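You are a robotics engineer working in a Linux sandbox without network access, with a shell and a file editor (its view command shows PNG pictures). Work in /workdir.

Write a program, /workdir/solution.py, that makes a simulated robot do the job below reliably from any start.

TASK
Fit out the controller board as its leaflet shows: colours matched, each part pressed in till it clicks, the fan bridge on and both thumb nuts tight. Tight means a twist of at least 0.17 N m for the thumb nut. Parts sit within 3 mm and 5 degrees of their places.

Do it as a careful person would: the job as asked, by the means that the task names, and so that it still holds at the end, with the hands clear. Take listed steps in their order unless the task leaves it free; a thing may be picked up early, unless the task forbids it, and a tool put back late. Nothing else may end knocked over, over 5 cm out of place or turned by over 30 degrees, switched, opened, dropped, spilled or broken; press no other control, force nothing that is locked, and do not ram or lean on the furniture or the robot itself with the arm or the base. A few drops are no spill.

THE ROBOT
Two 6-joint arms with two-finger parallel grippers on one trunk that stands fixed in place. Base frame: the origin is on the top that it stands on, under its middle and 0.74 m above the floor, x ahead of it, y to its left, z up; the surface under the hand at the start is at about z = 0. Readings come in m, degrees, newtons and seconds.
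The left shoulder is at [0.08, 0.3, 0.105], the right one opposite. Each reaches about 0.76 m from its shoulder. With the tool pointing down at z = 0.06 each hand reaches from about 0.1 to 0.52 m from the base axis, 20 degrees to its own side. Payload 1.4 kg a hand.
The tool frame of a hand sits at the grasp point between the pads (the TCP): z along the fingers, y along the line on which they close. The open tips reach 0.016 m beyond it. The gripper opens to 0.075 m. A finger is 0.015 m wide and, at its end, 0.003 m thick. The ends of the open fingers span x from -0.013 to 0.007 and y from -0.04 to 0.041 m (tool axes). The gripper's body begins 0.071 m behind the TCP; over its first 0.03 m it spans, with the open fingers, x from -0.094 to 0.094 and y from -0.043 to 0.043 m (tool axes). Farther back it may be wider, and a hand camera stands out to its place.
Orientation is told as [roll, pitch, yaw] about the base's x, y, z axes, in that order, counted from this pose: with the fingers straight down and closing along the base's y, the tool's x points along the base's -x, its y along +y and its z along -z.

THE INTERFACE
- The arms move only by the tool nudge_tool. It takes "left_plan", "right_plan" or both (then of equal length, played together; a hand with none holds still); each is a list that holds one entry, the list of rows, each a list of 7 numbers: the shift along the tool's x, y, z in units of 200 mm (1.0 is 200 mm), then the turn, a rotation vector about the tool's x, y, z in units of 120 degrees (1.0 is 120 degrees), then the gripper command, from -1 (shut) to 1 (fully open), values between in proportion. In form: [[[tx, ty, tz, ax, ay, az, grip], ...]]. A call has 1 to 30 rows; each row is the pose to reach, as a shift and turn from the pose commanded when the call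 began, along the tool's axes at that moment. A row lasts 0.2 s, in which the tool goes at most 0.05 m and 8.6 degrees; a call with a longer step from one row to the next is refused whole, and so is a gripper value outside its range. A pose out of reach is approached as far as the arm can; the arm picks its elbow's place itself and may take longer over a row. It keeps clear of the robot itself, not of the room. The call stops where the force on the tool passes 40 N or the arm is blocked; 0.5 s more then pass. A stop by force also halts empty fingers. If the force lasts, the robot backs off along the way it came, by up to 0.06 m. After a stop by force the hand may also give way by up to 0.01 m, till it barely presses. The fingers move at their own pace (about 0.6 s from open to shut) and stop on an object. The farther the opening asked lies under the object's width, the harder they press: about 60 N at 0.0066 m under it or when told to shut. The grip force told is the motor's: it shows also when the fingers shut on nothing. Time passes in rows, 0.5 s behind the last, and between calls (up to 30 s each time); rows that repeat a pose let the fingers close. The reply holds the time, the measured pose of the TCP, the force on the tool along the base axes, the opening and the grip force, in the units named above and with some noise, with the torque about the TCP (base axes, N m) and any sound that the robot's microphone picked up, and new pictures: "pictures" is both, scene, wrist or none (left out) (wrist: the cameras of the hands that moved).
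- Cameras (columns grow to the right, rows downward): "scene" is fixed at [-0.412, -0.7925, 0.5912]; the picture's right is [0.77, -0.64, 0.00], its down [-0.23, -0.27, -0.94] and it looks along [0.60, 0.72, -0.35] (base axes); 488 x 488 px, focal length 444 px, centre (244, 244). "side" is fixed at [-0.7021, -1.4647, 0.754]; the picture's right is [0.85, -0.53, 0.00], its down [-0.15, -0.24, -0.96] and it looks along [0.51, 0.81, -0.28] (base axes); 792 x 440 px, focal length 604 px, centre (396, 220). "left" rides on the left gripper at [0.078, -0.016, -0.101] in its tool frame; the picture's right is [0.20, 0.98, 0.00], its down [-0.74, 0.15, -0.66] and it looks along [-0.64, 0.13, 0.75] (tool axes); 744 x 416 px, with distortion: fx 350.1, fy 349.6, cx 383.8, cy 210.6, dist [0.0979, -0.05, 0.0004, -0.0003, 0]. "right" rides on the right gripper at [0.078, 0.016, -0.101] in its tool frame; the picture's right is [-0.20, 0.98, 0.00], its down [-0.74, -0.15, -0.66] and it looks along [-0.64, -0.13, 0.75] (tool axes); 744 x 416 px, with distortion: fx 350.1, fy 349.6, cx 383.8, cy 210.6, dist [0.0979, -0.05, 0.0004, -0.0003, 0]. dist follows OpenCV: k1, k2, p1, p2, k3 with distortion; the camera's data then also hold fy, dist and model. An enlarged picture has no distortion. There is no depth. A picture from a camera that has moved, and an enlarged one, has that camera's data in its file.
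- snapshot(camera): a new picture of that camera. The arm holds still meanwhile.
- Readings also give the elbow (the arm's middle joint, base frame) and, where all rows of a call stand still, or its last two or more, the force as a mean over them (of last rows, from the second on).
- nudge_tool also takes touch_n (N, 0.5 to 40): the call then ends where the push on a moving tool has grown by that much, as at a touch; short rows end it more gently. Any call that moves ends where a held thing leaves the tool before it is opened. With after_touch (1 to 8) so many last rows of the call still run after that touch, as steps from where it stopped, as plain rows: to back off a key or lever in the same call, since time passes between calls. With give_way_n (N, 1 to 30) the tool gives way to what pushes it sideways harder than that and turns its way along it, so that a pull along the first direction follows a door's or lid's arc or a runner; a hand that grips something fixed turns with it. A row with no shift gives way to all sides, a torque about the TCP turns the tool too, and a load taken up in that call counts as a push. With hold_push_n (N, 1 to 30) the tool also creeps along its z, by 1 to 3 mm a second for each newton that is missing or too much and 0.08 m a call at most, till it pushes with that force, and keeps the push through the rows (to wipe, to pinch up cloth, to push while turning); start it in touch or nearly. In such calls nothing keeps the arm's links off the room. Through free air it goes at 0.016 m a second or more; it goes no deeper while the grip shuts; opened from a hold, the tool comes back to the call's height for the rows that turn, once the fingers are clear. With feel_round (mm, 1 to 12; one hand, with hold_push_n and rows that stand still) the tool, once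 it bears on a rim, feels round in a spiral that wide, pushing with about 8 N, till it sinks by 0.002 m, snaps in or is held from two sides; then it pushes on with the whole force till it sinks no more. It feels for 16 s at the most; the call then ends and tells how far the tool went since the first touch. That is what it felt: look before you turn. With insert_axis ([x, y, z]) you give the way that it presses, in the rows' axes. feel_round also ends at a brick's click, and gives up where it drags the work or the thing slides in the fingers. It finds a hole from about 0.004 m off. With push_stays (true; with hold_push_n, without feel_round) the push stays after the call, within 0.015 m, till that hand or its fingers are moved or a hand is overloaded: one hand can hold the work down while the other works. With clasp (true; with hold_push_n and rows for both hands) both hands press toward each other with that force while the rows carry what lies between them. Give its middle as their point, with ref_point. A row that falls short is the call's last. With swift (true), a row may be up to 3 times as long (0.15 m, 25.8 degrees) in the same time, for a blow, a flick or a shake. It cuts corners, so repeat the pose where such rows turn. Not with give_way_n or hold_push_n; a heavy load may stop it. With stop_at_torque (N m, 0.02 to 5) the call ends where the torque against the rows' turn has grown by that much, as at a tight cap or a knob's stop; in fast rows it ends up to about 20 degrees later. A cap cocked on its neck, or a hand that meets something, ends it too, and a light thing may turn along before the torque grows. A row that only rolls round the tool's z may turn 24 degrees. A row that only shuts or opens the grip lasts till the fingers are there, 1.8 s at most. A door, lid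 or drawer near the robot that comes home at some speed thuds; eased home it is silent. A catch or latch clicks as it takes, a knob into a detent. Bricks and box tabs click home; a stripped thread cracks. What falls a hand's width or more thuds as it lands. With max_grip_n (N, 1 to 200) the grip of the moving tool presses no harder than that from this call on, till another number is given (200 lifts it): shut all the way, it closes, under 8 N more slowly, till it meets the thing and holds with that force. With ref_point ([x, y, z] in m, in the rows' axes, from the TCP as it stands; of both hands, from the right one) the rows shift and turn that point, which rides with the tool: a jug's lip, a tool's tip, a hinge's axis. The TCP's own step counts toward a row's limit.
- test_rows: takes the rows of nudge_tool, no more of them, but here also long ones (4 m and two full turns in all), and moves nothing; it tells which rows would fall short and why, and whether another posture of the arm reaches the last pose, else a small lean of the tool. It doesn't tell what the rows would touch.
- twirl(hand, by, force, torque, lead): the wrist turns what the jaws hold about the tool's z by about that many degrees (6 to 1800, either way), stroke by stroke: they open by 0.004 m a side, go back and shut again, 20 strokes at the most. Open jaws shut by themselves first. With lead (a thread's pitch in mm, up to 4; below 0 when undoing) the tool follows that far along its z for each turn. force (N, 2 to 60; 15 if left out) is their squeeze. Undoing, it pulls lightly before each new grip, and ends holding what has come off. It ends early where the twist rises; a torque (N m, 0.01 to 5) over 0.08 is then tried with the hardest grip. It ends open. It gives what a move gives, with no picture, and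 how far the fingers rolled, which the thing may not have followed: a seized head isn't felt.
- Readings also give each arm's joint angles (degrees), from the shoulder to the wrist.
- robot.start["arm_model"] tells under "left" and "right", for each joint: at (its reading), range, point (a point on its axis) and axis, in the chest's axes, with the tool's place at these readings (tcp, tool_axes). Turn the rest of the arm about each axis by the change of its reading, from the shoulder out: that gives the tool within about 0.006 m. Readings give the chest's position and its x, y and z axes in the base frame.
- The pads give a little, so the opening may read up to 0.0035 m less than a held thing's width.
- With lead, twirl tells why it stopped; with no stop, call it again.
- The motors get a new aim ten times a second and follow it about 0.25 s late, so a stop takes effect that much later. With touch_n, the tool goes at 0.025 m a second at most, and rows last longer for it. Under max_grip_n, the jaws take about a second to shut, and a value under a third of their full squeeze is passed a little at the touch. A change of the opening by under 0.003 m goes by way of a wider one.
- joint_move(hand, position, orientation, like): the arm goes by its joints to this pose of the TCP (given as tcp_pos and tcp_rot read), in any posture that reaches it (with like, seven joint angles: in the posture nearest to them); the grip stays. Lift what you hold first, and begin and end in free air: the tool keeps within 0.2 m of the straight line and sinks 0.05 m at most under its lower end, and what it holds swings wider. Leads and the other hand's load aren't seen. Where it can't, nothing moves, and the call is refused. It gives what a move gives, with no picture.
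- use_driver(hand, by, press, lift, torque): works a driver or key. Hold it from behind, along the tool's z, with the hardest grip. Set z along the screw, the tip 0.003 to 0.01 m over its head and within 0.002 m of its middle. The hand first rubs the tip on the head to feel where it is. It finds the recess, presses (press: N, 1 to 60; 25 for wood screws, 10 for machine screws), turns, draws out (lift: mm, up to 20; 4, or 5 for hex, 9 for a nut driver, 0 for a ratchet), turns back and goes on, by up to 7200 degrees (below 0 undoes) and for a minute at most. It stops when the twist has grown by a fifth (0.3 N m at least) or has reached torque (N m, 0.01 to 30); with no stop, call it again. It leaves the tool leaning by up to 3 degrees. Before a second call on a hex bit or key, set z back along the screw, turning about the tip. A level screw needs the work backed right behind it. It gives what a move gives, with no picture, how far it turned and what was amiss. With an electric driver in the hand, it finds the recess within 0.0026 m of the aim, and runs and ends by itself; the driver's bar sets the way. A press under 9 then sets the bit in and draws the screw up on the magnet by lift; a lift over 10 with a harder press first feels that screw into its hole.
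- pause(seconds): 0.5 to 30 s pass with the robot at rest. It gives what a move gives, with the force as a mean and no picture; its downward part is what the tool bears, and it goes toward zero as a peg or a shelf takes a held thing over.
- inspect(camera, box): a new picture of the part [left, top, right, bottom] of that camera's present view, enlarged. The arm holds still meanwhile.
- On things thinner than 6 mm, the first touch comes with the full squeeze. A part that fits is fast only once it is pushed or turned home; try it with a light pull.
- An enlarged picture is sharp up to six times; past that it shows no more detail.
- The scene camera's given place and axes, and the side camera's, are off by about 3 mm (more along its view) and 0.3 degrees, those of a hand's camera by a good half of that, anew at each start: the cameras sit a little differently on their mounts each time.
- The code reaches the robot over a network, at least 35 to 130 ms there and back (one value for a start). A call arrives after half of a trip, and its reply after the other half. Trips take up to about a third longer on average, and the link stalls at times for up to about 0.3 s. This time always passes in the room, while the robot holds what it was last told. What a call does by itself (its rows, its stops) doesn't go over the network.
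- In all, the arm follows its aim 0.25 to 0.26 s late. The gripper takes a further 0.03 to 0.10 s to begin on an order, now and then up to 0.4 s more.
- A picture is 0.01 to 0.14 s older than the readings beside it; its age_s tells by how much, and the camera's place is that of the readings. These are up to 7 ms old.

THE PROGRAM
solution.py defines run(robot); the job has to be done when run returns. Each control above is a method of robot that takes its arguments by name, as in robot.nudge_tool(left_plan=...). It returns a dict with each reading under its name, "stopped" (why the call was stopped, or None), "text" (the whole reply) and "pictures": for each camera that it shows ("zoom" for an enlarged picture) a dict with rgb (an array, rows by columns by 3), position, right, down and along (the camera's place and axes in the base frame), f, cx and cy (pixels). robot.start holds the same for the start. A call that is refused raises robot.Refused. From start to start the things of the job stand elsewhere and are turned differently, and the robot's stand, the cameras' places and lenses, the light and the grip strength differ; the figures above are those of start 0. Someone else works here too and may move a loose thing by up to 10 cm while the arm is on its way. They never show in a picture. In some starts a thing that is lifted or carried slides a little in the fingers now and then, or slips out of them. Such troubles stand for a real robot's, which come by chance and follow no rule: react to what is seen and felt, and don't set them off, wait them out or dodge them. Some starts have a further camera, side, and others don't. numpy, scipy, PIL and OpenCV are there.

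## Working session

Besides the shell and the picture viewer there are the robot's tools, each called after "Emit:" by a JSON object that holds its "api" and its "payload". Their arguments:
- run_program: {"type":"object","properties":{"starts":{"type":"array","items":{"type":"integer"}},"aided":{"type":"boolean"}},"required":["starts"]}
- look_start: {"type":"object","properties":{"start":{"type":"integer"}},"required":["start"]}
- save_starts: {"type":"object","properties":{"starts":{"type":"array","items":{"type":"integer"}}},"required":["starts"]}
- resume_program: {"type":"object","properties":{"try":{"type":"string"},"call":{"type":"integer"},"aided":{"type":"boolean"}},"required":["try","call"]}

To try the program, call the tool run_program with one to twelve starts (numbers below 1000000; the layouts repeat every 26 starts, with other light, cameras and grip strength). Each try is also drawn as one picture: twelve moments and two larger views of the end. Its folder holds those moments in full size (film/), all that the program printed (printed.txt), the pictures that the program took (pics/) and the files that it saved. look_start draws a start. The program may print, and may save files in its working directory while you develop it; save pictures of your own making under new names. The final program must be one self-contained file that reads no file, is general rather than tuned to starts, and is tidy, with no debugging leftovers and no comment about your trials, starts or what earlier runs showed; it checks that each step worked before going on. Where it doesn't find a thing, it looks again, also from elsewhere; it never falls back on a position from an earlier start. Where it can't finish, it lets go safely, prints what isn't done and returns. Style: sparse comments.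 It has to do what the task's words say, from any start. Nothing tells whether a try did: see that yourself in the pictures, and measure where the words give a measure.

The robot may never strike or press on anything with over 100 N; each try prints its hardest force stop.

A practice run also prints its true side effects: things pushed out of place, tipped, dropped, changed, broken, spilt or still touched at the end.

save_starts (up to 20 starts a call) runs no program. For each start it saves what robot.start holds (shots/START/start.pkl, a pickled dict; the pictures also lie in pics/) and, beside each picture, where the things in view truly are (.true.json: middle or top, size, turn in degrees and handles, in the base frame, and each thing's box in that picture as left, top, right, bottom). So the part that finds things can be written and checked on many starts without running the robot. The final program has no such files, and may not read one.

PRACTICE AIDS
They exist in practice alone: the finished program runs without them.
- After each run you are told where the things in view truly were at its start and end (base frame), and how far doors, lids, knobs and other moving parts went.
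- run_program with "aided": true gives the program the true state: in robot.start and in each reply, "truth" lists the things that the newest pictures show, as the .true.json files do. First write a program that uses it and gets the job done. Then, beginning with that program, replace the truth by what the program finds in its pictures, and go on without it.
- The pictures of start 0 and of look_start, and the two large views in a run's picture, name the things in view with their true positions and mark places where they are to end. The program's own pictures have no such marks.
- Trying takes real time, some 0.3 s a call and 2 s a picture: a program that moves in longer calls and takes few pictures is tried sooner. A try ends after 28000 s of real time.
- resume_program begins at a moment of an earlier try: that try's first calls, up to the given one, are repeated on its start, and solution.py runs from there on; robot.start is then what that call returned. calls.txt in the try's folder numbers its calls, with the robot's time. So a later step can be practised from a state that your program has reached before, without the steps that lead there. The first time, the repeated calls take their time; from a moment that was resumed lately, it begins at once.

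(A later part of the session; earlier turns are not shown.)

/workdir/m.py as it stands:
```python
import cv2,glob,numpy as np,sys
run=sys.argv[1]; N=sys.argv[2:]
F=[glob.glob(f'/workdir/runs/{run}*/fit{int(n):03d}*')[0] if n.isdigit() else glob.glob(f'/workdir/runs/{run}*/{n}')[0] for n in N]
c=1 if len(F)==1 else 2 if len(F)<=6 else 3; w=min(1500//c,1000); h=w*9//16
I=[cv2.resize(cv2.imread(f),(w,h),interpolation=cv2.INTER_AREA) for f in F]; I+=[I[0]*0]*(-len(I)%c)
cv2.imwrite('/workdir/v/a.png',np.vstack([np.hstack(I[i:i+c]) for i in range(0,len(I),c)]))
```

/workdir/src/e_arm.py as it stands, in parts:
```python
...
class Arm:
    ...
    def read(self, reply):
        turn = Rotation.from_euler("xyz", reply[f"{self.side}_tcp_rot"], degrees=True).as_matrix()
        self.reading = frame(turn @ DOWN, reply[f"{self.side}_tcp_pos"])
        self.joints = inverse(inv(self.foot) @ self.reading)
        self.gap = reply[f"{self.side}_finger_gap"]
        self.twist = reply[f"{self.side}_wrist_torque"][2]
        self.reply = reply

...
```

Emit:
{"api": "run_program", "payload": {"starts": [27,40,45,26]}}

```text
start 27: the program ran to its end; ended at 1588 s after 702 calls; force stops 0; side effects: none; picture: runs/022_start27/film.png
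truly, at the start (base frame, m): fan bridge middle [0.428, -0.075, 0.007], turned -88.0 degrees; red driver module middle [0.235, 0.098, 0.011], turned 141.0 degrees; red heat sink middle [0.479, 0.092, 0.009], turned 81.0 degrees; blue driver module middle [0.197, -0.044, 0.011], turned -85.0 degrees; blue heat sink middle [0.483, 0.15, 0.009], turned 48.0 degrees; yellow driver module middle [0.491, -0.099, 0.011], turned 59.0 degrees; yellow heat sink middle [0.502, 0.198, 0.009], turned 2.0 degrees; purple driver module middle [0.188, -0.11, 0.011], turned -30.0 degrees; purple heat sink middle [0.418, 0.174, 0.009], turned 151.0 degrees; terminal block middle [0.153, -0.353, 0.011], turned -175.0 degrees; terminal block middle [0.149, -0.271, 0.011], turned 129.0 degrees; terminal block middle [0.195, -0.239, 0.011], turned 93.0 degrees; terminal block middle [0.381, -0.298, 0.011], turned 80.0 degrees; processor module middle [0.495, -0.004, 0.01], turned -118.0 degrees; relay middle [0.5, -0.314, 0.016], turned 90.0 degrees; red fuse middle [0.612, -0.357, 0.015], turned -109.0 degrees
truly, at the end (base frame, m): fan bridge middle [0.367, -0.101, 0.057], turned -90.0 degrees; red driver module middle [0.367, -0.031, 0.023], turned -90.0 degrees; blue driver module middle [0.367, -0.077, 0.023], turned -90.0 degrees; yellow driver module middle [0.367, -0.123, 0.024], turned -90.0 degrees; purple driver module middle [0.367, -0.169, 0.023], turned -90.0 degrees; terminal block middle [0.271, -0.169, 0.023], turned -90.0 degrees; terminal block middle [0.271, -0.077, 0.023], turned -90.0 degrees; terminal block middle [0.271, -0.031, 0.023], turned -90.0 degrees; terminal block middle [0.271, -0.123, 0.023], turned -90.0 degrees; processor module middle [0.315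, -0.034, 0.022], turned -90.0 degrees; relay middle [0.315, -0.096, 0.028], turned -90.0 degrees; red fuse middle [0.315, -0.138, 0.026], turned 90.0 degrees; blue fuse middle [0.315, -0.166, 0.026], turned -90.0 degrees; yellow fuse middle [0.315, -0.194, 0.026], turned 90.0 degrees; thumb nut middle [0.367, 0.002, 0.06], turned 84.0 degrees; thumb nut middle [0.367, -0.202, 0.06], turned -146.0 degrees

start 40: the program ran to its end; ended at 1539 s after 727 calls; force stops 0; side effects: none; picture: runs/022_start40/film.png
truly, at the start (base frame, m): fan bridge middle [0.192, 0.227, 0.007], turned -82.0 degrees; red driver module middle [0.259, 0.447, 0.011], turned 165.0 degrees; red heat sink middle [0.129, 0.31, 0.009], turned 147.0 degrees; blue driver module middle [0.251, 0.563, 0.011], turned 176.0 degrees; blue heat sink middle [0.291, 0.528, 0.009], turned -117.0 degrees; yellow driver module middle [0.451, 0.591, 0.011], turned -106.0 degrees; yellow heat sink middle [0.196, 0.562, 0.009], turned 76.0 degrees; purple driver module middle [0.131, 0.375, 0.011], turned -136.0 degrees; purple heat sink middle [0.49, 0.403, 0.009], turned -1.0 degrees; terminal block middle [0.409, 0.322, 0.011], turned -85.0 degrees; terminal block middle [0.502, 0.046, 0.011], turned -84.0 degrees; terminal block middle [0.185, -0.006, 0.011], turned -58.0 degrees; terminal block middle [0.447, 0.292, 0.011], turned -131.0 degrees; processor module middle [0.44, 0.508, 0.01], turned 12.0 degrees; relay middle [0.454, 0.219, 0.016], turned 105.0 degrees; red fuse middle [0.121, 0.061, 0.015], turned -127.0 degrees
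truly, at the end (base frame, m): fan bridge middle [0.366, 0.299, 0.057], turned -90.0 degrees; red driver module middle [0.367, 0.369, 0.023], turned -90.0 degrees; red heat sink middle [0.129, 0.31, 0.009], turned 147.0 degrees; blue driver module middle [0.367, 0.323, 0.023], turned -90.0 degrees; yellow driver module middle [0.367, 0.277, 0.023], turned -90.0 degrees; yellow heat sink middle [0.372, 0.277, 0.039], turned -90.0 degrees; purple driver module middle [0.367, 0.231, 0.023], turned -90.0 degrees; purple heat sink middle [0.372, 0.231, 0.039], turned 90.0 degrees; terminal block middle [0.271, 0.369, 0.023], turned -90.0 degrees; terminal block middle [0.271, 0.277, 0.023], turned -90.0 degrees; terminal block middle [0.271, 0.231, 0.023], turned -90.0 degrees; terminal block middle [0.271, 0.323, 0.023], turned -90.0 degrees; processor module middle [0.315, 0.366, 0.022], turned -90.0 degrees; relay middle [0.315, 0.304, 0.028], turned -89.0 degrees; red fuse middle [0.315, 0.262, 0.026], turned -90.0 degrees; blue fuse middle [0.315, 0.234, 0.026], turned 90.0 degrees
Not done: red heat sink there is no way to look at it
Not done: thumb nut the nut does not get tight

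start 45: the program ran to its end; ended at 1521 s after 632 calls; force stops 0; side effects: none; picture: runs/022_start45/film.png
truly, at the start (base frame, m): fan bridge middle [0.46, -0.106, 0.007], turned -93.0 degrees; red driver module middle [0.453, 0.199, 0.011], turned 116.0 degrees; blue driver module middle [0.173, 0.005, 0.011], turned -164.0 degrees; blue heat sink middle [0.31, 0.173, 0.009], turned -47.0 degrees; yellow driver module middle [0.492, 0.128, 0.011], turned -69.0 degrees; yellow heat sink middle [0.217, -0.131, 0.009], turned -148.0 degrees; purple driver module middle [0.248, 0.111, 0.011], turned -69.0 degrees; purple heat sink middle [0.273, 0.062, 0.009], turned 141.0 degrees; terminal block middle [0.123, -0.351, 0.011], turned 98.0 degrees; terminal block middle [0.443, -0.267, 0.011], turned -149.0 degrees; terminal block middle [0.287, -0.232, 0.011], turned 86.0 degrees; terminal block middle [0.223, -0.28, 0.011], turned 155.0 degrees; processor module middle [0.443, 0.053, 0.01], turned -81.0 degrees; relay middle [0.416, 0.148, 0.016], turned -124.0 degrees; red fuse middle [0.235, -0.236, 0.015], turned -92.0 degrees; blue fuse middle [0.419, -0.407, 0.015], turned 159.0 degrees
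truly, at the end (base frame, m): fan bridge middle [0.366, -0.101, 0.057], turned -90.0 degrees; red driver module middle [0.367, -0.031, 0.023], turned -90.0 degrees; blue driver module middle [0.367, -0.077, 0.023], turned -90.0 degrees; yellow driver module middle [0.367, -0.123, 0.023], turned -90.0 degrees; yellow heat sink middle [0.372, -0.123, 0.039], turned -90.0 degrees; purple driver module middle [0.367, -0.169, 0.023], turned -90.0 degrees; terminal block middle [0.271, -0.169, 0.023], turned -90.0 degrees; terminal block middle [0.271, -0.077, 0.023], turned -90.0 degrees; terminal block middle [0.271, -0.031, 0.023], turned -90.0 degrees; terminal block middle [0.271, -0.123, 0.023], turned -90.0 degrees; processor module middle [0.315, -0.034, 0.022], turned -90.0 degrees; relay middle [0.315, -0.096, 0.028], turned -90.0 degrees; red fuse middle [0.315, -0.138, 0.026], turned -90.0 degrees; blue fuse middle [0.315, -0.166, 0.026], turned 90.0 degrees; yellow fuse middle [0.315, -0.194, 0.026], turned -90.0 degrees; thumb nut middle [0.367, -0.202, 0.06], turned -135.0 degrees

start 26: the program ran to its end; ended at 1938 s after 840 calls; force stops 0; side effects: none; picture: runs/022_start26/film.png
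truly, at the start (base frame, m): fan bridge middle [0.482, -0.095, 0.007], turned -80.0 degrees; red driver module middle [0.343, 0.108, 0.011], turned 56.0 degrees; red heat sink middle [0.132, -0.008, 0.009], turned 78.0 degrees; blue driver module middle [0.181, -0.225, 0.011], turned 56.0 degrees; yellow driver module middle [0.498, 0.196, 0.011], turned 128.0 degrees; yellow heat sink middle [0.438, 0.126, 0.009], turned 13.0 degrees; purple driver module middle [0.261, 0.064, 0.011], turned 99.0 degrees; purple heat sink middle [0.192, 0.105, 0.009], turned 91.0 degrees; terminal block middle [0.127, -0.086, 0.011], turned -100.0 degrees; terminal block middle [0.229, 0.006, 0.011], turned 126.0 degrees; terminal block middle [0.168, -0.109, 0.011], turned -132.0 degrees; terminal block middle [0.236, -0.247, 0.011], turned -32.0 degrees; processor module middle [0.439, 0.197, 0.01], turned 89.0 degrees; relay middle [0.401, -0.292, 0.016], turned 31.0 degrees; red fuse middle [0.302, -0.242, 0.005], turned 179.0 degrees; blue fuse middle [0.462, -0.305, 0.015], turned 70.0 degrees
truly, at the end (base frame, m): fan bridge middle [0.367, -0.099, 0.057], turned 90.0 degrees; red driver module middle [0.367, -0.031, 0.023], turned -90.0 degrees; blue driver module middle [0.367, -0.077, 0.023], turned -90.0 degrees; yellow driver module middle [0.367, -0.123, 0.023], turned -90.0 degrees; purple driver module middle [0.367, -0.169, 0.023], turned -90.0 degrees; terminal block middle [0.271, -0.077, 0.023], turned -90.0 degrees; terminal block middle [0.271, -0.031, 0.023], turned -90.0 degrees; terminal block middle [0.271, -0.123, 0.023], turned -90.0 degrees; terminal block middle [0.271, -0.169, 0.023], turned -90.0 degrees; processor module middle [0.315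, -0.034, 0.022], turned -90.0 degrees; relay middle [0.315, -0.096, 0.028], turned -89.0 degrees; red fuse middle [0.302, -0.242, 0.005], turned 179.0 degrees; blue fuse middle [0.315, -0.166, 0.026], turned -90.0 degrees; yellow fuse middle [0.315, -0.194, 0.026], turned 91.0 degrees; thumb nut middle [0.367, -0.202, 0.06], turned 15.0 degrees; thumb nut middle [0.367, 0.002, 0.06], turned -95.0 degrees
Not done: red fuse its place stays unclear
```

```bash
cd /workdir; cat > lg.py <<'E'
"""short digest of run logs: python lg.py RUN [all]"""
import sys,glob,re
for d in sorted(glob.glob(f'/workdir/runs/{sys.argv[1]}*')):
    print('==',d[14:]); L=open(d+'/log.txt').read().split('\n')
    for l in L:
        t=l.split('] ',1)[-1]; N=lambda s:[float(x) for x in re.findall(r'-?\d+\.?\d*',s)]
        keep=t.startswith(('TROUBLE','NOT','stock','END','found','  refused','calib','NOTE'))
        if t.startswith('plan'): keep='False' in t or N(t)[-1]>3
        if t.startswith('examine'):
            v=N(t); keep='None' in t or v[1]<.7 or max(map(abs,v[3:6]))>8 or max(map(abs,v[6:9]))>12
        if t.startswith('sight'):
            v=N(t); keep=v[1]<.42 or max(map(abs,v[5:8]))>2.2 or abs(v[9])>4 or max(map(abs,v[11:14]))>3
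        if t.startswith('  press 32') or t.startswith('  press 25') and 'snap' not in t: keep=True
        if t.startswith('  pull'): keep=N(t)[1]>2.6
        if keep: print(l[:150 if not t.startswith('calib') else 85])
E
python lg.py 022
```

```text
== 022_start26
[76 132s 111] calib [8, 10] rms [0.68, 0.68, 0.78, 0.23, 0.13, 0.14] stand [-4.3  0.2
[76 132s 212] stock [('yellow fuse', 0.6, 1.0), ('yellow driver module', 0.59, 1.0), ('thumb nut', 0.59, 1.0), ('red fuse', 0.67, -0.0), ('terminal bl
[119 256s 285] plan yellow driver module left (0, 1, -1, -10, 0) final False cost 3.9
[209 447s 407] sight 24 0.35 104 0.89 768 inhand [ 0.4  0.1  0.3  0.  -0.4  0. ] host [ 0.4 -0.8  2.  -0.1 -0.1 -0. ]
[291 616s 525] examine 41 relay 1.0 0.89 [  -1.5    0.5    0.1   -0.     0.  -179.4]
[328 698s 581] examine 48 red fuse 0.67 0.56 [-1.6 -7.8 -0.3 -0.   0.   0.6]
[332 708s 586] plan red fuse right (0, 1, -1, 45, 0) final False cost 6.9
[335 717s 592] examine 49 red fuse 0.6 0.42 [-36.3  16.3   0.1  -0.1  -0.  179.7]
[335 717s 594] plan red fuse right (0, 1, 1, -55, 0) final False cost 8.1
[338 726s 599] examine 50 red fuse 0.71 0.6 [  35.9   -7.2    0.3    0.1    0.  -179.1]
[340 726s 602] plan red fuse right (0, 1, -1, 45, 0) final False cost 7.7
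[343 738s 608] examine 51 red fuse 0.64 0.5 [-34.6   6.7  -0.6  -0.1  -0.  179.2]
[343 738s 609] plan red fuse right (0, 1, 1, -55, 0) final False cost 8.4
[346 751s 615] examine 52 red fuse 0.69 0.57 [  34.7   -7.4    0.6    0.1    0.  -179.4]
[346 751s 615] TROUBLE red fuse Failed('its place stays unclear')
[351 755s 622] plan red fuse right (0, 1, -1, 45, 0) final False cost 7.6
[354 764s 627] examine 54 red fuse 0.65 0.51 [-35.4   6.9  -0.7  -0.1  -0.  178.8]
[354 764s 629] plan red fuse right (0, 1, 1, -55, 0) final False cost 8.4
[357 774s 636] examine 55 red fuse 0.71 0.6 [  34.9   -7.2    0.6    0.1    0.  -179.2]
[359 774s 639] plan red fuse right (0, 1, -1, 45, 0) final False cost 7.6
[362 783s 644] examine 56 red fuse 0.65 0.52 [-34.5   6.6  -0.5  -0.1   0.  179.3]
[362 783s 646] plan red fuse right (0, 1, 1, -55, 0) final False cost 8.4
[365 792s 651] examine 57 red fuse 0.7 0.58 [  34.2   -6.5    0.5    0.1   -0.  -179.5]
[365 792s 651] TROUBLE red fuse Failed('its place stays unclear')
[370 796s 656] plan red fuse right (0, 1, -1, 45, 0) final False cost 7.6
[373 804s 660] examine 59 red fuse 0.65 0.5 [-35.    6.9  -0.7  -0.1  -0.  178.9]
[373 804s 662] plan red fuse right (0, 1, 1, -55, 0) final False cost 8.4
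[376 814s 668] examine 60 red fuse 0.76 0.59 [  34.5   -7.2    1.4    0.7   -2.6 -179.1]
[378 814s 670] plan red fuse right (0, 1, -1, 45, 0) final False cost 7.7
[381 824s 675] examine 61 red fuse 0.64 0.52 [-34.1   6.8  -1.4  -0.6   2.6 179. ]
[381 824s 677] plan red fuse right (0, 1, 1, -55, 0) final False cost 8.4
[384 833s 681] examine 62 red fuse 0.71 0.59 [  33.8   -6.8    0.7    0.     0.  -179. ]
[384 833s 681] TROUBLE red fuse Failed('its place stays unclear')
[389 838s 687] plan red fuse right (0, 1, -1, 45, 0) final False cost 7.6
[392 846s 691] examine 64 red fuse 0.64 0.5 [-34.9   7.   -0.6  -0.1  -0.  178.7]
[392 846s 692] plan red fuse right (0, 1, 1, -55, 0) final False cost 8.3
[395 855s 697] examine 65 red fuse 0.7 0.59 [  34.    -6.     0.5    0.1    0.  -178.9]
[397 855s 699] plan red fuse right (0, 1, -1, 45, 0) final False cost 7.7
[400 864s 705] examine 66 red fuse 0.65 0.52 [-34.    6.6  -0.5  -0.1  -0.  179.2]
[400 864s 706] plan red fuse right (0, 1, 1, -55, 0) final False cost 8.4
[403 877s 713] examine 67 red fuse 0.71 0.6 [  34.4   -7.1    0.5    0.1    0.  -179.3]
[403 877s 713] TROUBLE red fuse Failed('its place stays unclear')
[408 881s 718] plan red fuse right (0, 1, -1, 45, 0) final False cost 7.6
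[411 889s 722] examine 69 red fuse 0.6 0.45 [-35.4   6.8  -0.4  -0.1   0.  178.3]
[411 889s 724] plan red fuse right (0, 1, 1, -55, 0) final False cost 8.2
[414 898s 728] examine 70 red fuse 0.7 0.6 [  34.9   -6.7    0.4    0.1   -0.  -178.6]
[416 898s 731] plan red fuse right (0, 1, -1, 45, 0) final False cost 7.6
[419 907s 736] examine 71 red fuse 0.65 0.49 [-34.5   6.6  -0.6  -0.1   0.  179.2]
[419 907s 737] plan red fuse right (0, 1, 1, -55, 0) final False cost 8.4
[422 920s 743] examine 72 red fuse 0.7 0.58 [  34.6   -7.     0.5    0.1   -0.  -179.4]
[422 920s 743] TROUBLE red fuse Failed('its place stays unclear')
[427 924s 748] plan red fuse right (0, 1, -1, 45, 0) final False cost 7.6
[430 931s 752] examine 74 red fuse 0.62 0.48 [-35.2   6.9  -0.6  -0.1  -0.  178.4]
[430 931s 753] plan red fuse right (0, 1, 1, -55, 0) final False cost 8.2
[433 941s 758] examine 75 red fuse 0.71 0.6 [  34.5   -6.9    0.5    0.1    0.  -178.7]
[435 941s 761] plan red fuse right (0, 1, -1, 45, 0) final False cost 7.6
[438 950s 766] examine 76 red fuse 0.63 0.5 [-34.3   7.1  -0.5  -0.1  -0.  178.8]
[438 950s 767] plan red fuse right (0, 1, 1, -55, 0) final False cost 8.3
[441 963s 774] examine 77 red fuse 0.7 0.59 [  34.4   -7.1    0.5    0.1    0.  -179. ]
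[441 963s 774] TROUBLE red fuse Failed('its place stays unclear')
[446 968s 780] plan red fuse right (0, 1, -1, 45, 0) final False cost 7.6
[449 976s 784] examine 79 red fuse 0.63 0.49 [-34.8   6.6  -0.5  -0.1  -0.  178.5]
[449 976s 786] plan red fuse right (0, 1, 1, -55, 0) final False cost 8.2
[452 986s 791] examine 80 red fuse 0.7 0.6 [  34.4   -6.7    0.5    0.1    0.  -178.8]
[454 986s 793] plan red fuse right (0, 1, -1, 45, 0) final False cost 7.7
[457 994s 798] examine 81 red fuse 0.65 0.53 [-34.    6.3  -0.6  -0.   -0.  179. ]
[457 994s 800] plan red fuse right (0, 1, 1, -55, 0) final False cost 8.3
[460 1004s 806] examine 82 red fuse 0.7 0.59 [  34.2   -6.3    0.6    0.     0.  -179.1]
[460 1004s 806] TROUBLE red fuse Failed('its place stays unclear')
[465 1009s 813] plan red fuse right (0, 1, -1, 45, 0) final False cost 7.6
[468 1017s 817] examine 84 red fuse 0.64 0.52 [-35.    6.7  -0.7  -0.1  -0.  178.8]
[468 1017s 819] plan red fuse right (0, 1, 1, -55, 0) final False cost 8.4
[471 1027s 824] examine 85 red fuse 0.7 0.6 [  34.5   -6.4    0.5    0.1    0.  -179.1]
[473 1027s 826] plan red fuse right (0, 1, -1, 45, 0) final False cost 7.7
[476 1036s 832] examine 86 red fuse 0.65 0.5 [-34.7   6.7  -0.7  -0.1  -0.  179. ]
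[476 1036s 833] plan red fuse right (0, 1, 1, -55, 0) final False cost 8.4
[479 1048s 839] examine 87 red fuse 0.7 0.59 [  34.7   -6.9    0.7    0.1    0.  -179.2]
[479 1048s 839] TROUBLE red fuse Failed('its place stays unclear')
[484 1053s 845] plan red fuse right (0, 1, -1, 45, 0) final False cost 7.6
[487 1061s 850] examine 89 red fuse 0.65 0.49 [-35.1   6.7  -0.6  -0.1  -0.  178.9]
[487 1061s 851] plan red fuse right (0, 1, 1, -55, 0) final False cost 8.3
[490 1074s 857] examine 90 red fuse 0.7 0.6 [  34.7   -6.7    0.5    0.1    0.  -179.2]
[492 1074s 860] plan red fuse right (0, 1, -1, 45, 0) final False cost 7.6
[495 1083s 865] examine 91 red fuse 0.65 0.52 [-34.6   6.4  -0.6  -0.1   0.  179.2]
[495 1083s 867] plan red fuse right (0, 1, 1, -55, 0) final False cost 8.4
[498 1093s 873] examine 92 red fuse 0.7 0.6 [  34.4   -6.2    0.5    0.1    0.  -179.2]
[498 1093s 873] TROUBLE red fuse Failed('its place stays unclear')
[503 1097s 879] plan red fuse right (0, 1, -1, 45, 0) final False cost 7.6
[506 1105s 885] examine 94 red fuse 0.64 0.5 [-34.9   7.2  -0.6  -0.1  -0.  178.5]
[506 1105s 887] plan red fuse right (0, 1, 1, -55, 0) final False cost 8.3
[509 1115s 894] examine 95 red fuse 0.7 0.58 [  34.1   -7.1    0.5    0.1    0.  -179. ]
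[511 1115s 897] plan red fuse right (0, 1, -1, 45, 0) final False cost 7.6
[514 1124s 904] examine 96 red fuse 0.63 0.49 [-34.3   6.9  -0.5  -0.1  -0.  178.9]
[514 1124s 905] plan red fuse right (0, 1, 1, -55, 0) final False cost 8.3
[517 1136s 913] examine 97 red fuse 0.7 0.59 [  34.4   -6.8    0.5    0.1    0.  -178.8]
[517 1136s 913] TROUBLE red fuse Failed('its place stays unclear')
[518 1138s 914] NOT FITTED its place stays unclear
[529 1165s 933]   press 25 [-0.3  1.6  1.8] [-0.1, -0.5, 23.9] []
[530 1166s 933]   press 32 [-2.7  0.3 -2. ] [0.0, 0.9, 27.7] []
[537 1179s 945]   press 25 [-1.   0.9  2.1] [0.2, 0.1, 23.2] []
[538 1180s 946]   press 32 [-3.6 -0.3 -2.2] [-0.6, -0.8, 26.5] []
[545 1193s 958]   press 25 [-0.6  0.9  2.2] [-1.8, -0.5, 23.1] []
[546 1194s 959]   press 32 [-3.7  0.2 -1.7] [2.7, 0.8, 27.9] []
[553 1207s 971]   press 25 [-0.2  0.7  2.3] [-1.8, -0.3, 22.3] []
[554 1208s 971]   press 32 [-2.7 -0.6 -2.2] [0.0, 0.7, 27.7] []
[555 1209s 973] TROUBLE blue fuse Failed('it does not go in')
[840 1938s 1485] END
== 022_start27
[76 131s 113] calib [8, 10] rms [1.22, 0.92, 2.99, 0.88, 0.68, 0.4] stand [-4.3  0.1 
[76 131s 211] stock [('terminal block', 0.6, 1.0), ('terminal block', 0.59, 1.0), ('blue fuse', 0.58, 1.0)] 20
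[78 165s 226] examine 1 red driver module None
[80 170s 229] found again [119.9  85.7  10.9] 0.7118 1.0
[80 170s 229] TROUBLE red driver module Failed('it is not where it was')
[82 174s 231] examine 2 red driver module 1.02 0.94 [  6.7   0.9  -0.1   0.    0.1 -88.6]
[188 402s 378] examine 21 yellow heat sink 1.0 0.94 [-0.3  0.7 -0.3  0.   0.  15.8]
[212 451s 413] sight 26 0.53 109 0.78 714 inhand [-0.8 -1.1  2.2 -0.3 -7.9 -0.5] host [ 0.5 -0.   0.7 -0.2 -0.1  0. ]
[216 461s 421] TROUBLE purple heat sink Halted('stopped in row 2 (left hand): the arm was blocked; the commanded pose is now the measured one')
[247 525s 462] examine 31 terminal block 1.0 0.94 [   0.5   -0.9   -1.5   -0.    -0.1 -179.5]
[269 572s 493] examine 35 terminal block 1.0 0.82 [ -2.   -2.2   1.5   2.2   2.7 169.7]
[271 572s 497]   refused right (0, 1, -1, 20, 0) 4.8
[273 572s 497]   refused right (0, 1, -1, 20, 0) 5.1
[274 572s 497]   refused right (0, 1, -1, 10, 0) 7.1
[275 572s 498]   refused right (0, 1, -1, 10, 0) 7.4
[277 572s 498]   refused right (0, 1, -1, 20, 0) 7.5
[279 572s 498] plan terminal block right (0, 1, -1, 20, -10) final False cost 7.8
[331 687s 574] plan terminal block right (0, 0, -1, 20, -18) final False cost 4.6
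[366 768s 622] examine 50 relay 0.93 0.84 [ -0.    1.1  -0.1  -0.    0.  179.6]
[403 852s 676] TROUBLE red fuse Failed('the fingers met something')
[412 867s 685] TROUBLE red fuse Halted('out of reach')
[414 873s 690] sight 59 0.36 57 0.0 0 inhand [ 0.1 -0.8 -0.6 -0.4 -0.2 -0.2] host [0. 0. 0. 0. 0. 0.]
[702 1588s 1209] END
== 022_start40
[73 129s 99] calib [9, 6] rms [0.58, 0.56, 0.47, 0.21, 0.1, 0.12] stand [-5.1 -0.1 -0
[73 129s 190] stock [('terminal block', 0.52, 1.0)] 20
[125 264s 274]   refused left (0, 0, -1, 10, -26) 5.7
[127 264s 275]   refused left (0, 0, -1, 20, -26) 5.9
[128 264s 275]   refused left (0, 0, 1, 20, 26) 5.9
[129 264s 275]   refused left (0, 0, 1, 30, 26) 5.9
[130 264s 275]   refused left (0, 0, 1, 10, 26) 6.0
[131 264s 276]   refused left (0, 0, -1, 30, -26) 6.2
[132 264s 276]   refused left (0, 0, -1, -20, -26) 6.3
[133 264s 276]   refused left (0, 0, 1, -20, 26) 7.1
[134 264s 276]   refused left (0, 0, -1, -20, 0) 12.6
[136 264s 277]   refused left (0, 1, -1, 30, 26) 14.3
[137 264s 277]   refused left (0, 0, 1, -10, 0) 14.7
[138 264s 277]   refused left (0, 0, -1, -20, 0) 15.3
[139 264s 277]   refused left (0, 0, -1, 30, -18) 17.0
[141 264s 278]   refused left (0, 0, -1, 20, -18) 17.4
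[142 264s 278]   refused left (0, 0, 1, 30, 18) 17.4
[143 264s 278]   refused left (0, 0, -1, -20, 0) 17.6
[144 264s 278]   refused left (0, 0, 1, -20, 18) 18.3
[145 264s 279]   refused left (0, 0, 1, 0, 0) 18.5
[147 264s 279]   refused left (0, 0, -1, 10, -18) 18.6
[148 264s 279]   refused left (0, 0, 1, 20, 0) 19.0
[149 264s 279]   refused left (0, 0, 1, 30, 10) 19.9
[150 264s 280]   refused left (0, 0, -1, -20, 0) 20.2
[151 264s 280]   refused left (0, 0, -1, -20, -18) 20.3
[152 264s 280]   refused left (0, 0, 1, 10, 10) 20.4
[153 264s 280]   refused left (0, 0, 1, 20, 18) 20.5
[155 264s 281]   refused left (0, 0, -1, 30, -10) 20.7
[156 264s 281]   refused left (0, 0, -1, 10, 0) 21.4
[157 264s 281]   refused left (0, 0, -1, -10, 0) 21.4
[158 264s 281]   refused left (0, 0, -1, 10, 0) 21.8
[159 264s 282]   refused left (0, 0, -1, -10, 0) 21.9
[159 264s 282] TROUBLE purple driver module Failed('there is no way to grasp it')
[165 277s 289] plan purple driver module left (0, 0, -1, 0, -26) final False cost 5.8
[169 290s 294] TROUBLE purple driver module Halted('out of reach')
[170 290s 296]   refused left (0, 0, -1, -10, -26) 6.0
[171 290s 296]   refused left (0, 0, 1, 0, 26) 6.4
[172 290s 296]   refused left (0, 0, 1, -10, 26) 6.9
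[173 290s 297]   refused left (0, 0, 1, -10, 18) 18.5
[174 290s 297]   refused left (0, 0, -1, 0, -18) 18.9
[175 290s 297]   refused left (0, 0, -1, -10, -18) 19.0
[176 290s 297]   refused left (0, 0, 1, 30, 0) 19.7
[177 290s 297]   refused left (0, 0, -1, 30, 0) 19.8
[178 290s 298]   refused left (0, 0, 1, 10, 18) 19.8
[179 290s 298]   refused left (0, 0, 1, 10, 0) 20.1
[180 290s 298]   refused left (0, 0, 1, 20, 10) 20.2
[181 290s 298]   refused left (0, 0, 1, 0, 18) 20.2
[183 290s 299]   refused left (0, 0, -1, 20, -10) 20.7
[184 290s 299]   refused left (0, 0, 1, 30, 0) 20.8
[185 290s 299]   refused left (0, 0, 1, -20, 10) 21.3
[186 290s 299]   refused left (0, 0, -1, 10, -10) 21.5
[187 290s 300]   refused left (0, 0, -1, 0, -10) 22.1
[188 290s 300]   refused left (0, 0, -1, -20, -10) 22.2
[189 290s 300]   refused left (0, 0, 1, 10, 0) 22.4
[190 290s 300]   refused left (0, 0, -1, -10, -10) 22.4
[191 290s 300]   refused left (0, 0, -1, 0, 0) 22.6
[192 290s 300]   refused left (0, 0, -1, 20, 0) 22.8
[193 290s 301]   refused left (0, 0, -1, 30, 0) 22.9
[194 290s 301]   refused left (0, 0, 1, -10, 10) 23.0
[196 290s 301]   refused left (0, 1, -1, 30, 18) 23.2
[197 290s 301]   refused left (0, 0, -1, 0, 0) 24.0
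[198 290s 301]   refused left (0, 1, -1, 30, 0) 24.2
[199 290s 302]   refused left (0, 1, -1, 30, 0) 24.4
[199 290s 302] TROUBLE purple driver module Failed('there is no way to grasp it')
[202 303s 307] examine 11 purple driver module None
[202 303s 307] TROUBLE purple driver module Failed('it is not where it was')
[245 365s 370] stock [('red heat sink', 0.88, 1.0)] 17
[263 424s 404]   refused left (0, 1, 1, 30, -26) 39.3
[264 424s 405]   refused left (0, 1, -1, 30, -26) 39.3
[265 424s 405]   refused left (0, 1, 1, 30, -18) 40.0
[266 424s 405]   refused left (0, 1, -1, 30, -18) 40.0
[267 424s 405]   refused left (0, 1, 1, 20, -18) 40.2
[268 424s 406]   refused left (0, 1, -1, 20, -18) 40.2
[269 424s 406]   refused left (0, 0, 1, 20, 26) 40.4
[270 424s 406]   refused left (0, 0, -1, 20, 26) 40.4
[271 424s 406]   refused left (0, 0, 1, 30, 26) 40.4
[272 424s 407]   refused left (0, 0, -1, 30, 26) 40.4
[273 424s 407]   refused left (0, 1, 1, 20, -26) 40.7
[274 424s 407]   refused left (0, 1, -1, 20, -26) 40.7
[275 424s 407]   refused left (0, 1, 1, 10, -18) 41.8
[276 424s 408]   refused left (0, 1, -1, 10, -18) 41.8
[277 424s 408]   refused left (0, 0, 1, 10, 18) 42.0
[278 424s 408]   refused left (0, 0, -1, 10, 18) 42.0
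[279 424s 409]   refused left (0, 1, 1, 10, -26) 42.9
[280 424s 409]   refused left (0, 1, -1, 10, -26) 42.9
[281 424s 409]   refused left (0, 0, 1, 10, 26) 43.1
[282 424s 409]   refused left (0, 0, -1, 10, 26) 43.1
[283 424s 409]   refused left (0, 0, 1, 20, 18) 43.3
[284 424s 410]   refused left (0, 0, -1, 20, 18) 43.3
[285 424s 410]   refused left (0, 0, 1, 30, 18) 43.5
[286 424s 410]   refused left (0, 0, -1, 30, 18) 43.5
[286 424s 410] TROUBLE red heat sink Failed('there is no way to grasp it')
[287 430s 411] TROUBLE red heat sink Failed('there is no way to look at it')
[287 430s 411] TROUBLE red heat sink Failed('there is no way to look at it')
[287 430s 411] TROUBLE red heat sink Failed('there is no way to look at it')
[287 430s 411] TROUBLE red heat sink Failed('there is no way to look at it')
[287 430s 411] TROUBLE red heat sink Failed('there is no way to look at it')
[287 430s 411] TROUBLE red heat sink Failed('there is no way to look at it')
[287 430s 411] TROUBLE red heat sink Failed('there is no way to look at it')
[287 430s 411] TROUBLE red heat sink Failed('there is no way to look at it')
[287 430s 412] TROUBLE red heat sink Failed('there is no way to look at it')
[287 430s 412] NOT FITTED there is no way to look at it
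[366 598s 527] examine 30 terminal block 0.97 0.83 [  1.2  -4.2   0.4   0.    0.1 177.4]
[378 624s 545]   press 25 [-2.5  1.4  1.7] [0.3, 0.2, 21.3] []
[379 624s 546]   press 32 [-5.2  1.5 -0.2] [-1.2, -0.4, 25.1] []
[386 637s 555]   press 25 [-2.   1.2  1.6] [0.0, 1.1, 21.9] []
[387 638s 555]   press 32 [-4.2  1.6 -0.5] [-2.4, 0.1, 25.5] []
[415 691s 592] examine 39 relay 1.03 0.94 [ -0.2  -0.6   0.1  -0.    0.  -89.8]
[614 1215s 955] TROUBLE thumb nut Failed('the nut does not get tight')
[614 1215s 955] NOT FITTED the nut does not get tight
[727 1539s 1208] END
== 022_start45
[74 133s 111] calib [9, 10] rms [0.63, 0.61, 1.16, 0.23, 0.18, 0.13] stand [-1.6  0.1
[74 133s 207] stock [('fan bridge', 0.74, 1.0), ('terminal block', 0.56, 1.0)] 20
[76 168s 222] plan red driver module left (0, 1, -1, 0, 0) final False cost 3.8
[181 410s 374] sight 19 0.3 86 0.91 902 inhand [ 0.4 -0.2  0.3 -0.  -0.1 -0.1] host [ 0.2 -0.4  0.6 -0.2 -0.1  0. ]
[185 418s 381] sight 20 0.33 81 0.91 822 inhand [ 0.1 -0.  -0.1  0.   0.1 -0. ] host [ 0.1  0.3  0.2 -0.2 -0.1  0.1]
[240 538s 462] examine 30 terminal block 0.96 0.85 [  0.5   1.2  -1.2   0.    0.  179.7]
[259 579s 491] examine 34 terminal block 1.02 0.93 [ -2.6   0.6  -0.1   0.   -0.  179.7]
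[277 617s 519] plan terminal block right (0, 0, 1, 20, 26) final False cost 5.6
[632 1521s 1139] END
```

```bash
cd /workdir
python m.py 022_start26 48 49 50 51
```

```text
(no output)
```

View /workdir/v/a.png

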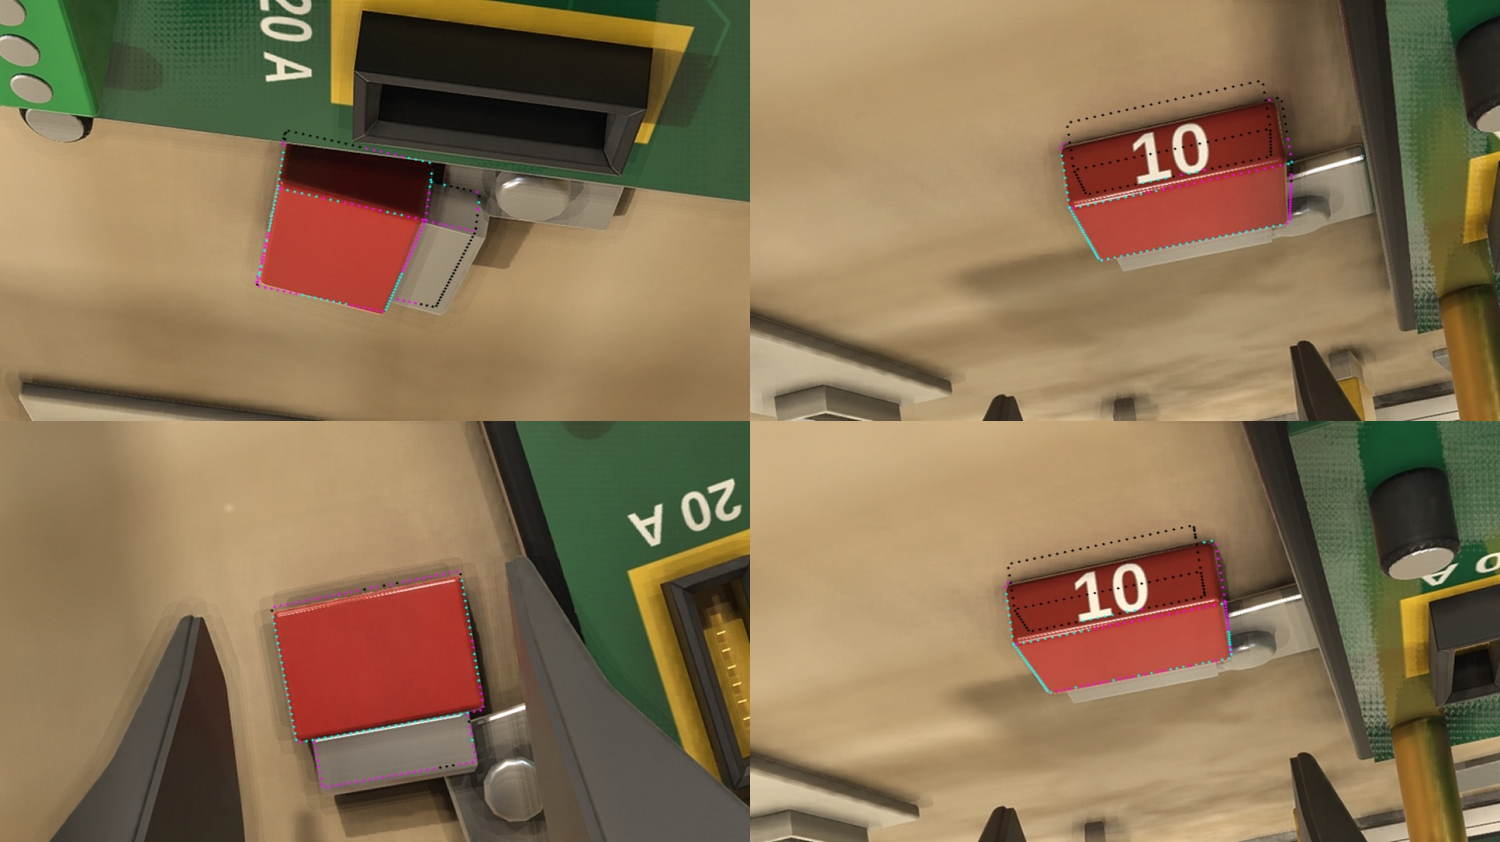

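```bash
cd /workdir && python - <<'E'
import json,glob
seen={}
for f in glob.glob('shots/*/pics/*.true.json')+glob.glob('shots/*/*.true.json'):
    d=json.load(open(f)); T=d if isinstance(d,list) else d.get('things',d)
    for t in T:
        n=t['name'].replace('red ','').replace('blue ','').replace('yellow ','').replace('purple ','')
        seen.setdefault(n,[]).append(t.get('size'))
import numpy as np
for n,v in seen.items(): print(n,len(v),np.median(np.sort(np.array(v,float),axis=1),0),np.min(np.sort(np.array(v,float),axis=1),0))
E
sed -n '/CHECKPOINT 18/,/CHECKPOINT 19/p' runs/022_start40/log.txt | cut -c1-130; sed -n '/CHECKPOINT 19/,$p' runs/022_start40/log.txt | cut -c1-130 | tail -12
```

```text
fan bridge 112 [0.014 0.04  0.222] [0.014 0.04  0.222]
driver module 440 [0.022 0.023 0.033] [0.022 0.023 0.033]
heat sink 396 [0.014 0.014 0.017] [0.014 0.014 0.017]
terminal block 440 [0.014 0.021 0.023] [0.014 0.021 0.023]
processor module 112 [0.02  0.022 0.052] [0.02  0.022 0.052]
relay 112 [0.026 0.026 0.032] [0.026 0.026 0.032]
fuse 180 [0.009 0.029 0.029] [0.009 0.029 0.029]
[506 876s 719] CHECKPOINT 18 call 506
[506 876s 719] plan thumb nut left (0, 0, -1, 0, 0) final True cost 0.5
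[508 883s 723] examine 58 thumb nut 0.78 0.94 [-0.9  0.1  0.3  0.   0.  -0. ]
[512 892s 727] picked [ 0.2  0.7 -2.1] gap 0.0237 w 0.0245
[515 897s 731]   rival 0.5 0.54
[515 897s 731] sight 59 0.5 54 0.84 157 inhand [-0.2  0.4 -0.6  0.1 -0.2  0. ] host [-0.7 -0.6 -0.1  0.  -0.1 -0.2]
[516 903s 734] entered [-0.7 -0.9  2.8 -0.1 -0.2 -0.1] [-0.1, -0.1, 4.1] False
[519 911s 740]   pull 26 0.9955
[527 932s 751]   stroke 31 False 0.06 [-1.   3.5 -0.3]
[534 954s 764]   stroke 31 False 0.08 [-0.4  3.3 -1. ]
[541 977s 777]   stroke 31 False 0.04 [-1.2  3.3 -1.5]
[548 1000s 791]   stroke 31 False 0.07 [-1.1  3.7 -0.6]
[555 1023s 807]   stroke 31 False 0.09 [-0.4  3.8 -0.7]
[562 1046s 821]   stroke 31 False 0.09 [-0.5  3.6  0. ]
[569 1070s 838]   stroke 31 False 0.07 [-0.8  4.5 -0.6]
[576 1092s 854]   stroke 31 False 0.09 [-0.8  3.6 -0.1]
[583 1116s 872]   stroke 31 False 0.16 [-0.9  3.4 -0.4]
[590 1139s 895]   stroke 31 False 0.1 [-1.8  0.4  0. ]
[597 1163s 917]   stroke 31 False 0.26 [-1.4  0.6  0.6]
[604 1186s 934]   stroke 31 False 0.21 [-1.7  0.2  0. ]
[611 1211s 953]   stroke 31 False 0.25 [-1.5  1.3  0.2]
[614 1215s 955] TROUBLE thumb nut Failed('the nut does not get tight')
[614 1215s 955] NOT FITTED the nut does not get tight
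[614 1215s 955] CHECKPOINT 19 call 614
[668 1375s 1078]   stroke 31 False 0.06 [ 1.5  2.3 -0.3]
[676 1399s 1096]   stroke 31 False 0.08 [ 2.   2.9 -0.4]
[684 1424s 1116]   stroke 31 False 0.08 [2.  2.9 0.4]
[691 1447s 1138]   stroke 31 False 0.07 [1.6 2.5 0.5]
[699 1472s 1161]   stroke 31 False 0.15 [2.1 2.8 0.7]
[707 1497s 1178]   stroke 31 False 0.1 [-1.1  0.8 -0.1]
[714 1516s 1192]   stroke 31 True -0.03 [-19.1  -6.4   4.9]
[720 1527s 1199]   twist 0.33 0.08
[721 1528s 1201]   twist 0.29 0.08
[722 1529s 1203]   twist 0.45 0.08
[725 1533s 1206] CHECKPOINT 20 call 725
[727 1539s 1208] END
```

```bash
cd /workdir && sed -n '/CHECKPOINT 7 /,/CHECKPOINT 8 /p' runs/022_start27/log.txt | cut -c1-150;  sed -n '/CHECKPOINT 14 /,/CHECKPOINT 15 /p' runs/022_start27/log.txt | cut -c1-150; head -1 runs/022_start27/log.txt;  sed -n '/CHECKPOINT 15 /,/CHECKPOINT 16 /p' runs/022_start26/log.txt | cut -c1-150 | (head -12; echo; tail -14)
```

```text
[202 429s 398] CHECKPOINT 7 call 202
[202 429s 398] plan purple heat sink left (0, 0, 1, 20, 0) final True cost 1.0
[205 436s 402] examine 25 purple heat sink 0.93 0.86 [-1.2  2.  -0.  -0.   0.   8.2]
[208 444s 406] picked [ 1.3 -1.4 -0.2] gap 0.013 w 0.014
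[212 451s 413]   rival 0.3 0.53
[212 451s 413] sight 26 0.53 109 0.78 714 inhand [-0.8 -1.1  2.2 -0.3 -7.9 -0.5] host [ 0.5 -0.   0.7 -0.2 -0.1  0. ]
[213 457s 417] entered [ 1.1  1.2 -1.1  0.3 -0.1  0. ] [2.3, -7.0, 3.4] False
[214 458s 418]   press 9 [-2.3  0.5 -5.7] [0.1, 0.3, 8.2] []
[215 460s 419]   press 19 [-5.5  0.3 -9.8] [0.0, -0.9, 18.6] []
[216 461s 421] TROUBLE purple heat sink Halted('stopped in row 2 (left hand): the arm was blocked; the commanded pose is now the measured one')
[220 473s 430]   rival 0.42 0.45
[220 473s 430] sight 27 0.42 100 0.0 0 inhand [-0.3 -0.4  0.  -0.2  0.3 -0. ] host [0. 0. 0. 0. 0. 0.]
[227 486s 437] plan purple heat sink right (0, 0, 1, 0, 0) final True cost 0.1
[230 493s 440] examine 28 purple heat sink 0.95 0.88 [ 2.3 -0.5 -0.1 -0.  -0.  -0.5]
[234 502s 444] picked [0.1 0.1 0. ] gap 0.0126 w 0.014
[237 508s 448] sight 29 0.79 309 0.8 482 inhand [-0.9 -0.1 -0.3  0.1  0.2  0.1] host [ 0.  -0.4  0.4 -0.   0.1 -0. ]
[238 513s 453] entered [ 0.4  0.1  0.  -0.  -0.2  0.2] [2.2, 0.5, 2.0] False
[239 514s 453]   press 9 [ 0.7  0.1 -1.8] [-0.2, 0.1, 9.0] ['heard: snap']
[241 515s 455] sight 30 0.7 272 0.81 470 inhand [-0.2  0.1  0.1  0.1  0.5 -0.1] host [ 0.5 -0.6 -0.  -0.   0.1  0. ]
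[241 515s 455] SEATED purple heat sink right 14 true-held(tool) [ 0.3  0.2 -0.7  0.1  0.4  0.1] true-now [ 0.4  0.1 -0.8  0.  -0.1  0.2]
[244 519s 457] CHECKPOINT 8 call 244
[397 834s 667] CHECKPOINT 14 call 397
[397 834s 668] plan red fuse right (0, 0, 1, -30, 0) final True cost 2.6
[400 844s 673] examine 57 red fuse 0.96 0.87 [ 3.7 -2.1  0.2 -0.  -0.  -0. ]
[403 852s 676] TROUBLE red fuse Failed('the fingers met something')
[404 853s 676] plan red fuse right (0, 0, -1, -30, 0) final True cost 2.8
[406 856s 679] examine 58 red fuse 0.98 0.9 [ 1.3 -1.   0.1  0.  -0.   0. ]
[408 861s 681] picked [-0.3  0.4 -0.7] gap 0.0083 w 0.009
[412 867s 685] TROUBLE red fuse Halted('out of reach')
[414 873s 690]   rival 0.36 0.49
[414 873s 690] sight 59 0.36 57 0.0 0 inhand [ 0.1 -0.8 -0.6 -0.4 -0.2 -0.2] host [0. 0. 0. 0. 0. 0.]
[419 880s 694] plan red fuse right (0, 0, 1, 0, 0) final True cost 0.1
[422 891s 699] examine 60 red fuse 0.91 0.71 [-2.7  6.9 -0.1 -0.   0.  -0.4]
[422 891s 699] plan red fuse right (0, 0, 1, 0, 0) final True cost 0.1
[424 894s 701] examine 61 red fuse 0.93 0.76 [ 0.4  0.6  0.  -0.  -0.  -0.1]
[428 903s 705] picked [ 0.5  0.5 -1.6] gap 0.008 w 0.009
[432 913s 713] sight 62 0.8 103 0.91 1153 inhand [ 0.  -0.2  0.   0.   1.1 -0.2] host [-0.2 -0.  -0.  -0.   0.1  0. ]
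[433 918s 716] entered [ 1.4  0.2  4.4  0.1 -0.6  0.1] [0.9, 0.7, 5.1] False
[434 919s 717]   press 9 [ 1.4 -0.9  2.9] [-2.4, -0.7, 6.3] []
[435 920s 717]   press 19 [ 1.3 -1.1 -2.7] [0.0, 0.9, 15.1] ['heard: snap']
[437 921s 719] sight 63 0.71 80 0.93 989 inhand [0.1 0.1 0.3 0.1 0.3 0. ] host [ 0.1 -0.3 -0.4 -0.1  0.1  0. ]
[437 921s 719] SEATED red fuse right 9 true-held(tool) [ 0.9  0.3 -1.2 -0.2  0.5  0.2] true-now [ 0.7  0.1 -1.5 -0.3  0.2  0.2]
[440 925s 721] CHECKPOINT 15 call 440
[76 131s 113] calib [8, 10] rms [1.22, 0.92, 2.99, 0.88, 0.68, 0.4] stand [-4.3  0.1 -0.6] [array([-0.4,  0.7,  0.3,  3.3, -2.2,  0.5]), array([ 0.1,  0.2,  0.3,  2.4, -1.5, -2.3])] [array([-0.4,  0. ,  0.5]), array([-0.2,  0.1,  0.5])] [array([-0.8,  1.1,  1.2]), array([-0.2, -1. ,  1.6])] [0.3097, -0.0971] -89.7
[518 1138s 914] CHECKPOINT 15 call 518
[518 1138s 914] plan blue fuse right (0, 1, 1, 0, 0) final True cost 0.1
[520 1145s 918] examine 98 blue fuse 0.89 0.74 [ 1.9  0.4 -0.8  2.2 -1.7 -0.7]
[522 1150s 920] picked [-0.3 -0.3 -1.2] gap 0.0283 w 0.029
[525 1156s 926]   rival 0.55 0.71
[525 1156s 927] sight 99 0.55 100 0.88 1223 inhand [-0.6 -0.4 -0.6 -0.1  1.7 -0.1] host [ 0.8 -0.2  0.5 -0.2  0.2 -0.1]
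[526 1162s 931] entered [ 1.   0.1  4.6  0.1 -0.6 -0.1] [1.4, 0.8, 5.1] False
[527 1163s 931]   press 9 [0.6 0.6 3.7] [-0.5, 1.4, 9.6] []
[528 1164s 932]   press 19 [-0.   1.6  2.7] [1.6, 0.9, 19.4] []
[529 1165s 933]   press 25 [-0.3  1.6  1.8] [-0.1, -0.5, 23.9] []
[530 1166s 933]   press 32 [-2.7  0.3 -2. ] [0.0, 0.9, 27.7] []
[533 1170s 938] sight 100 0.62 112 0.89 1213 inhand [0.1 0.1 0.1 0.1 1.1 0. ] host [ 0.8  0.2  0.4 -0.1  0.1 -0.1]
```

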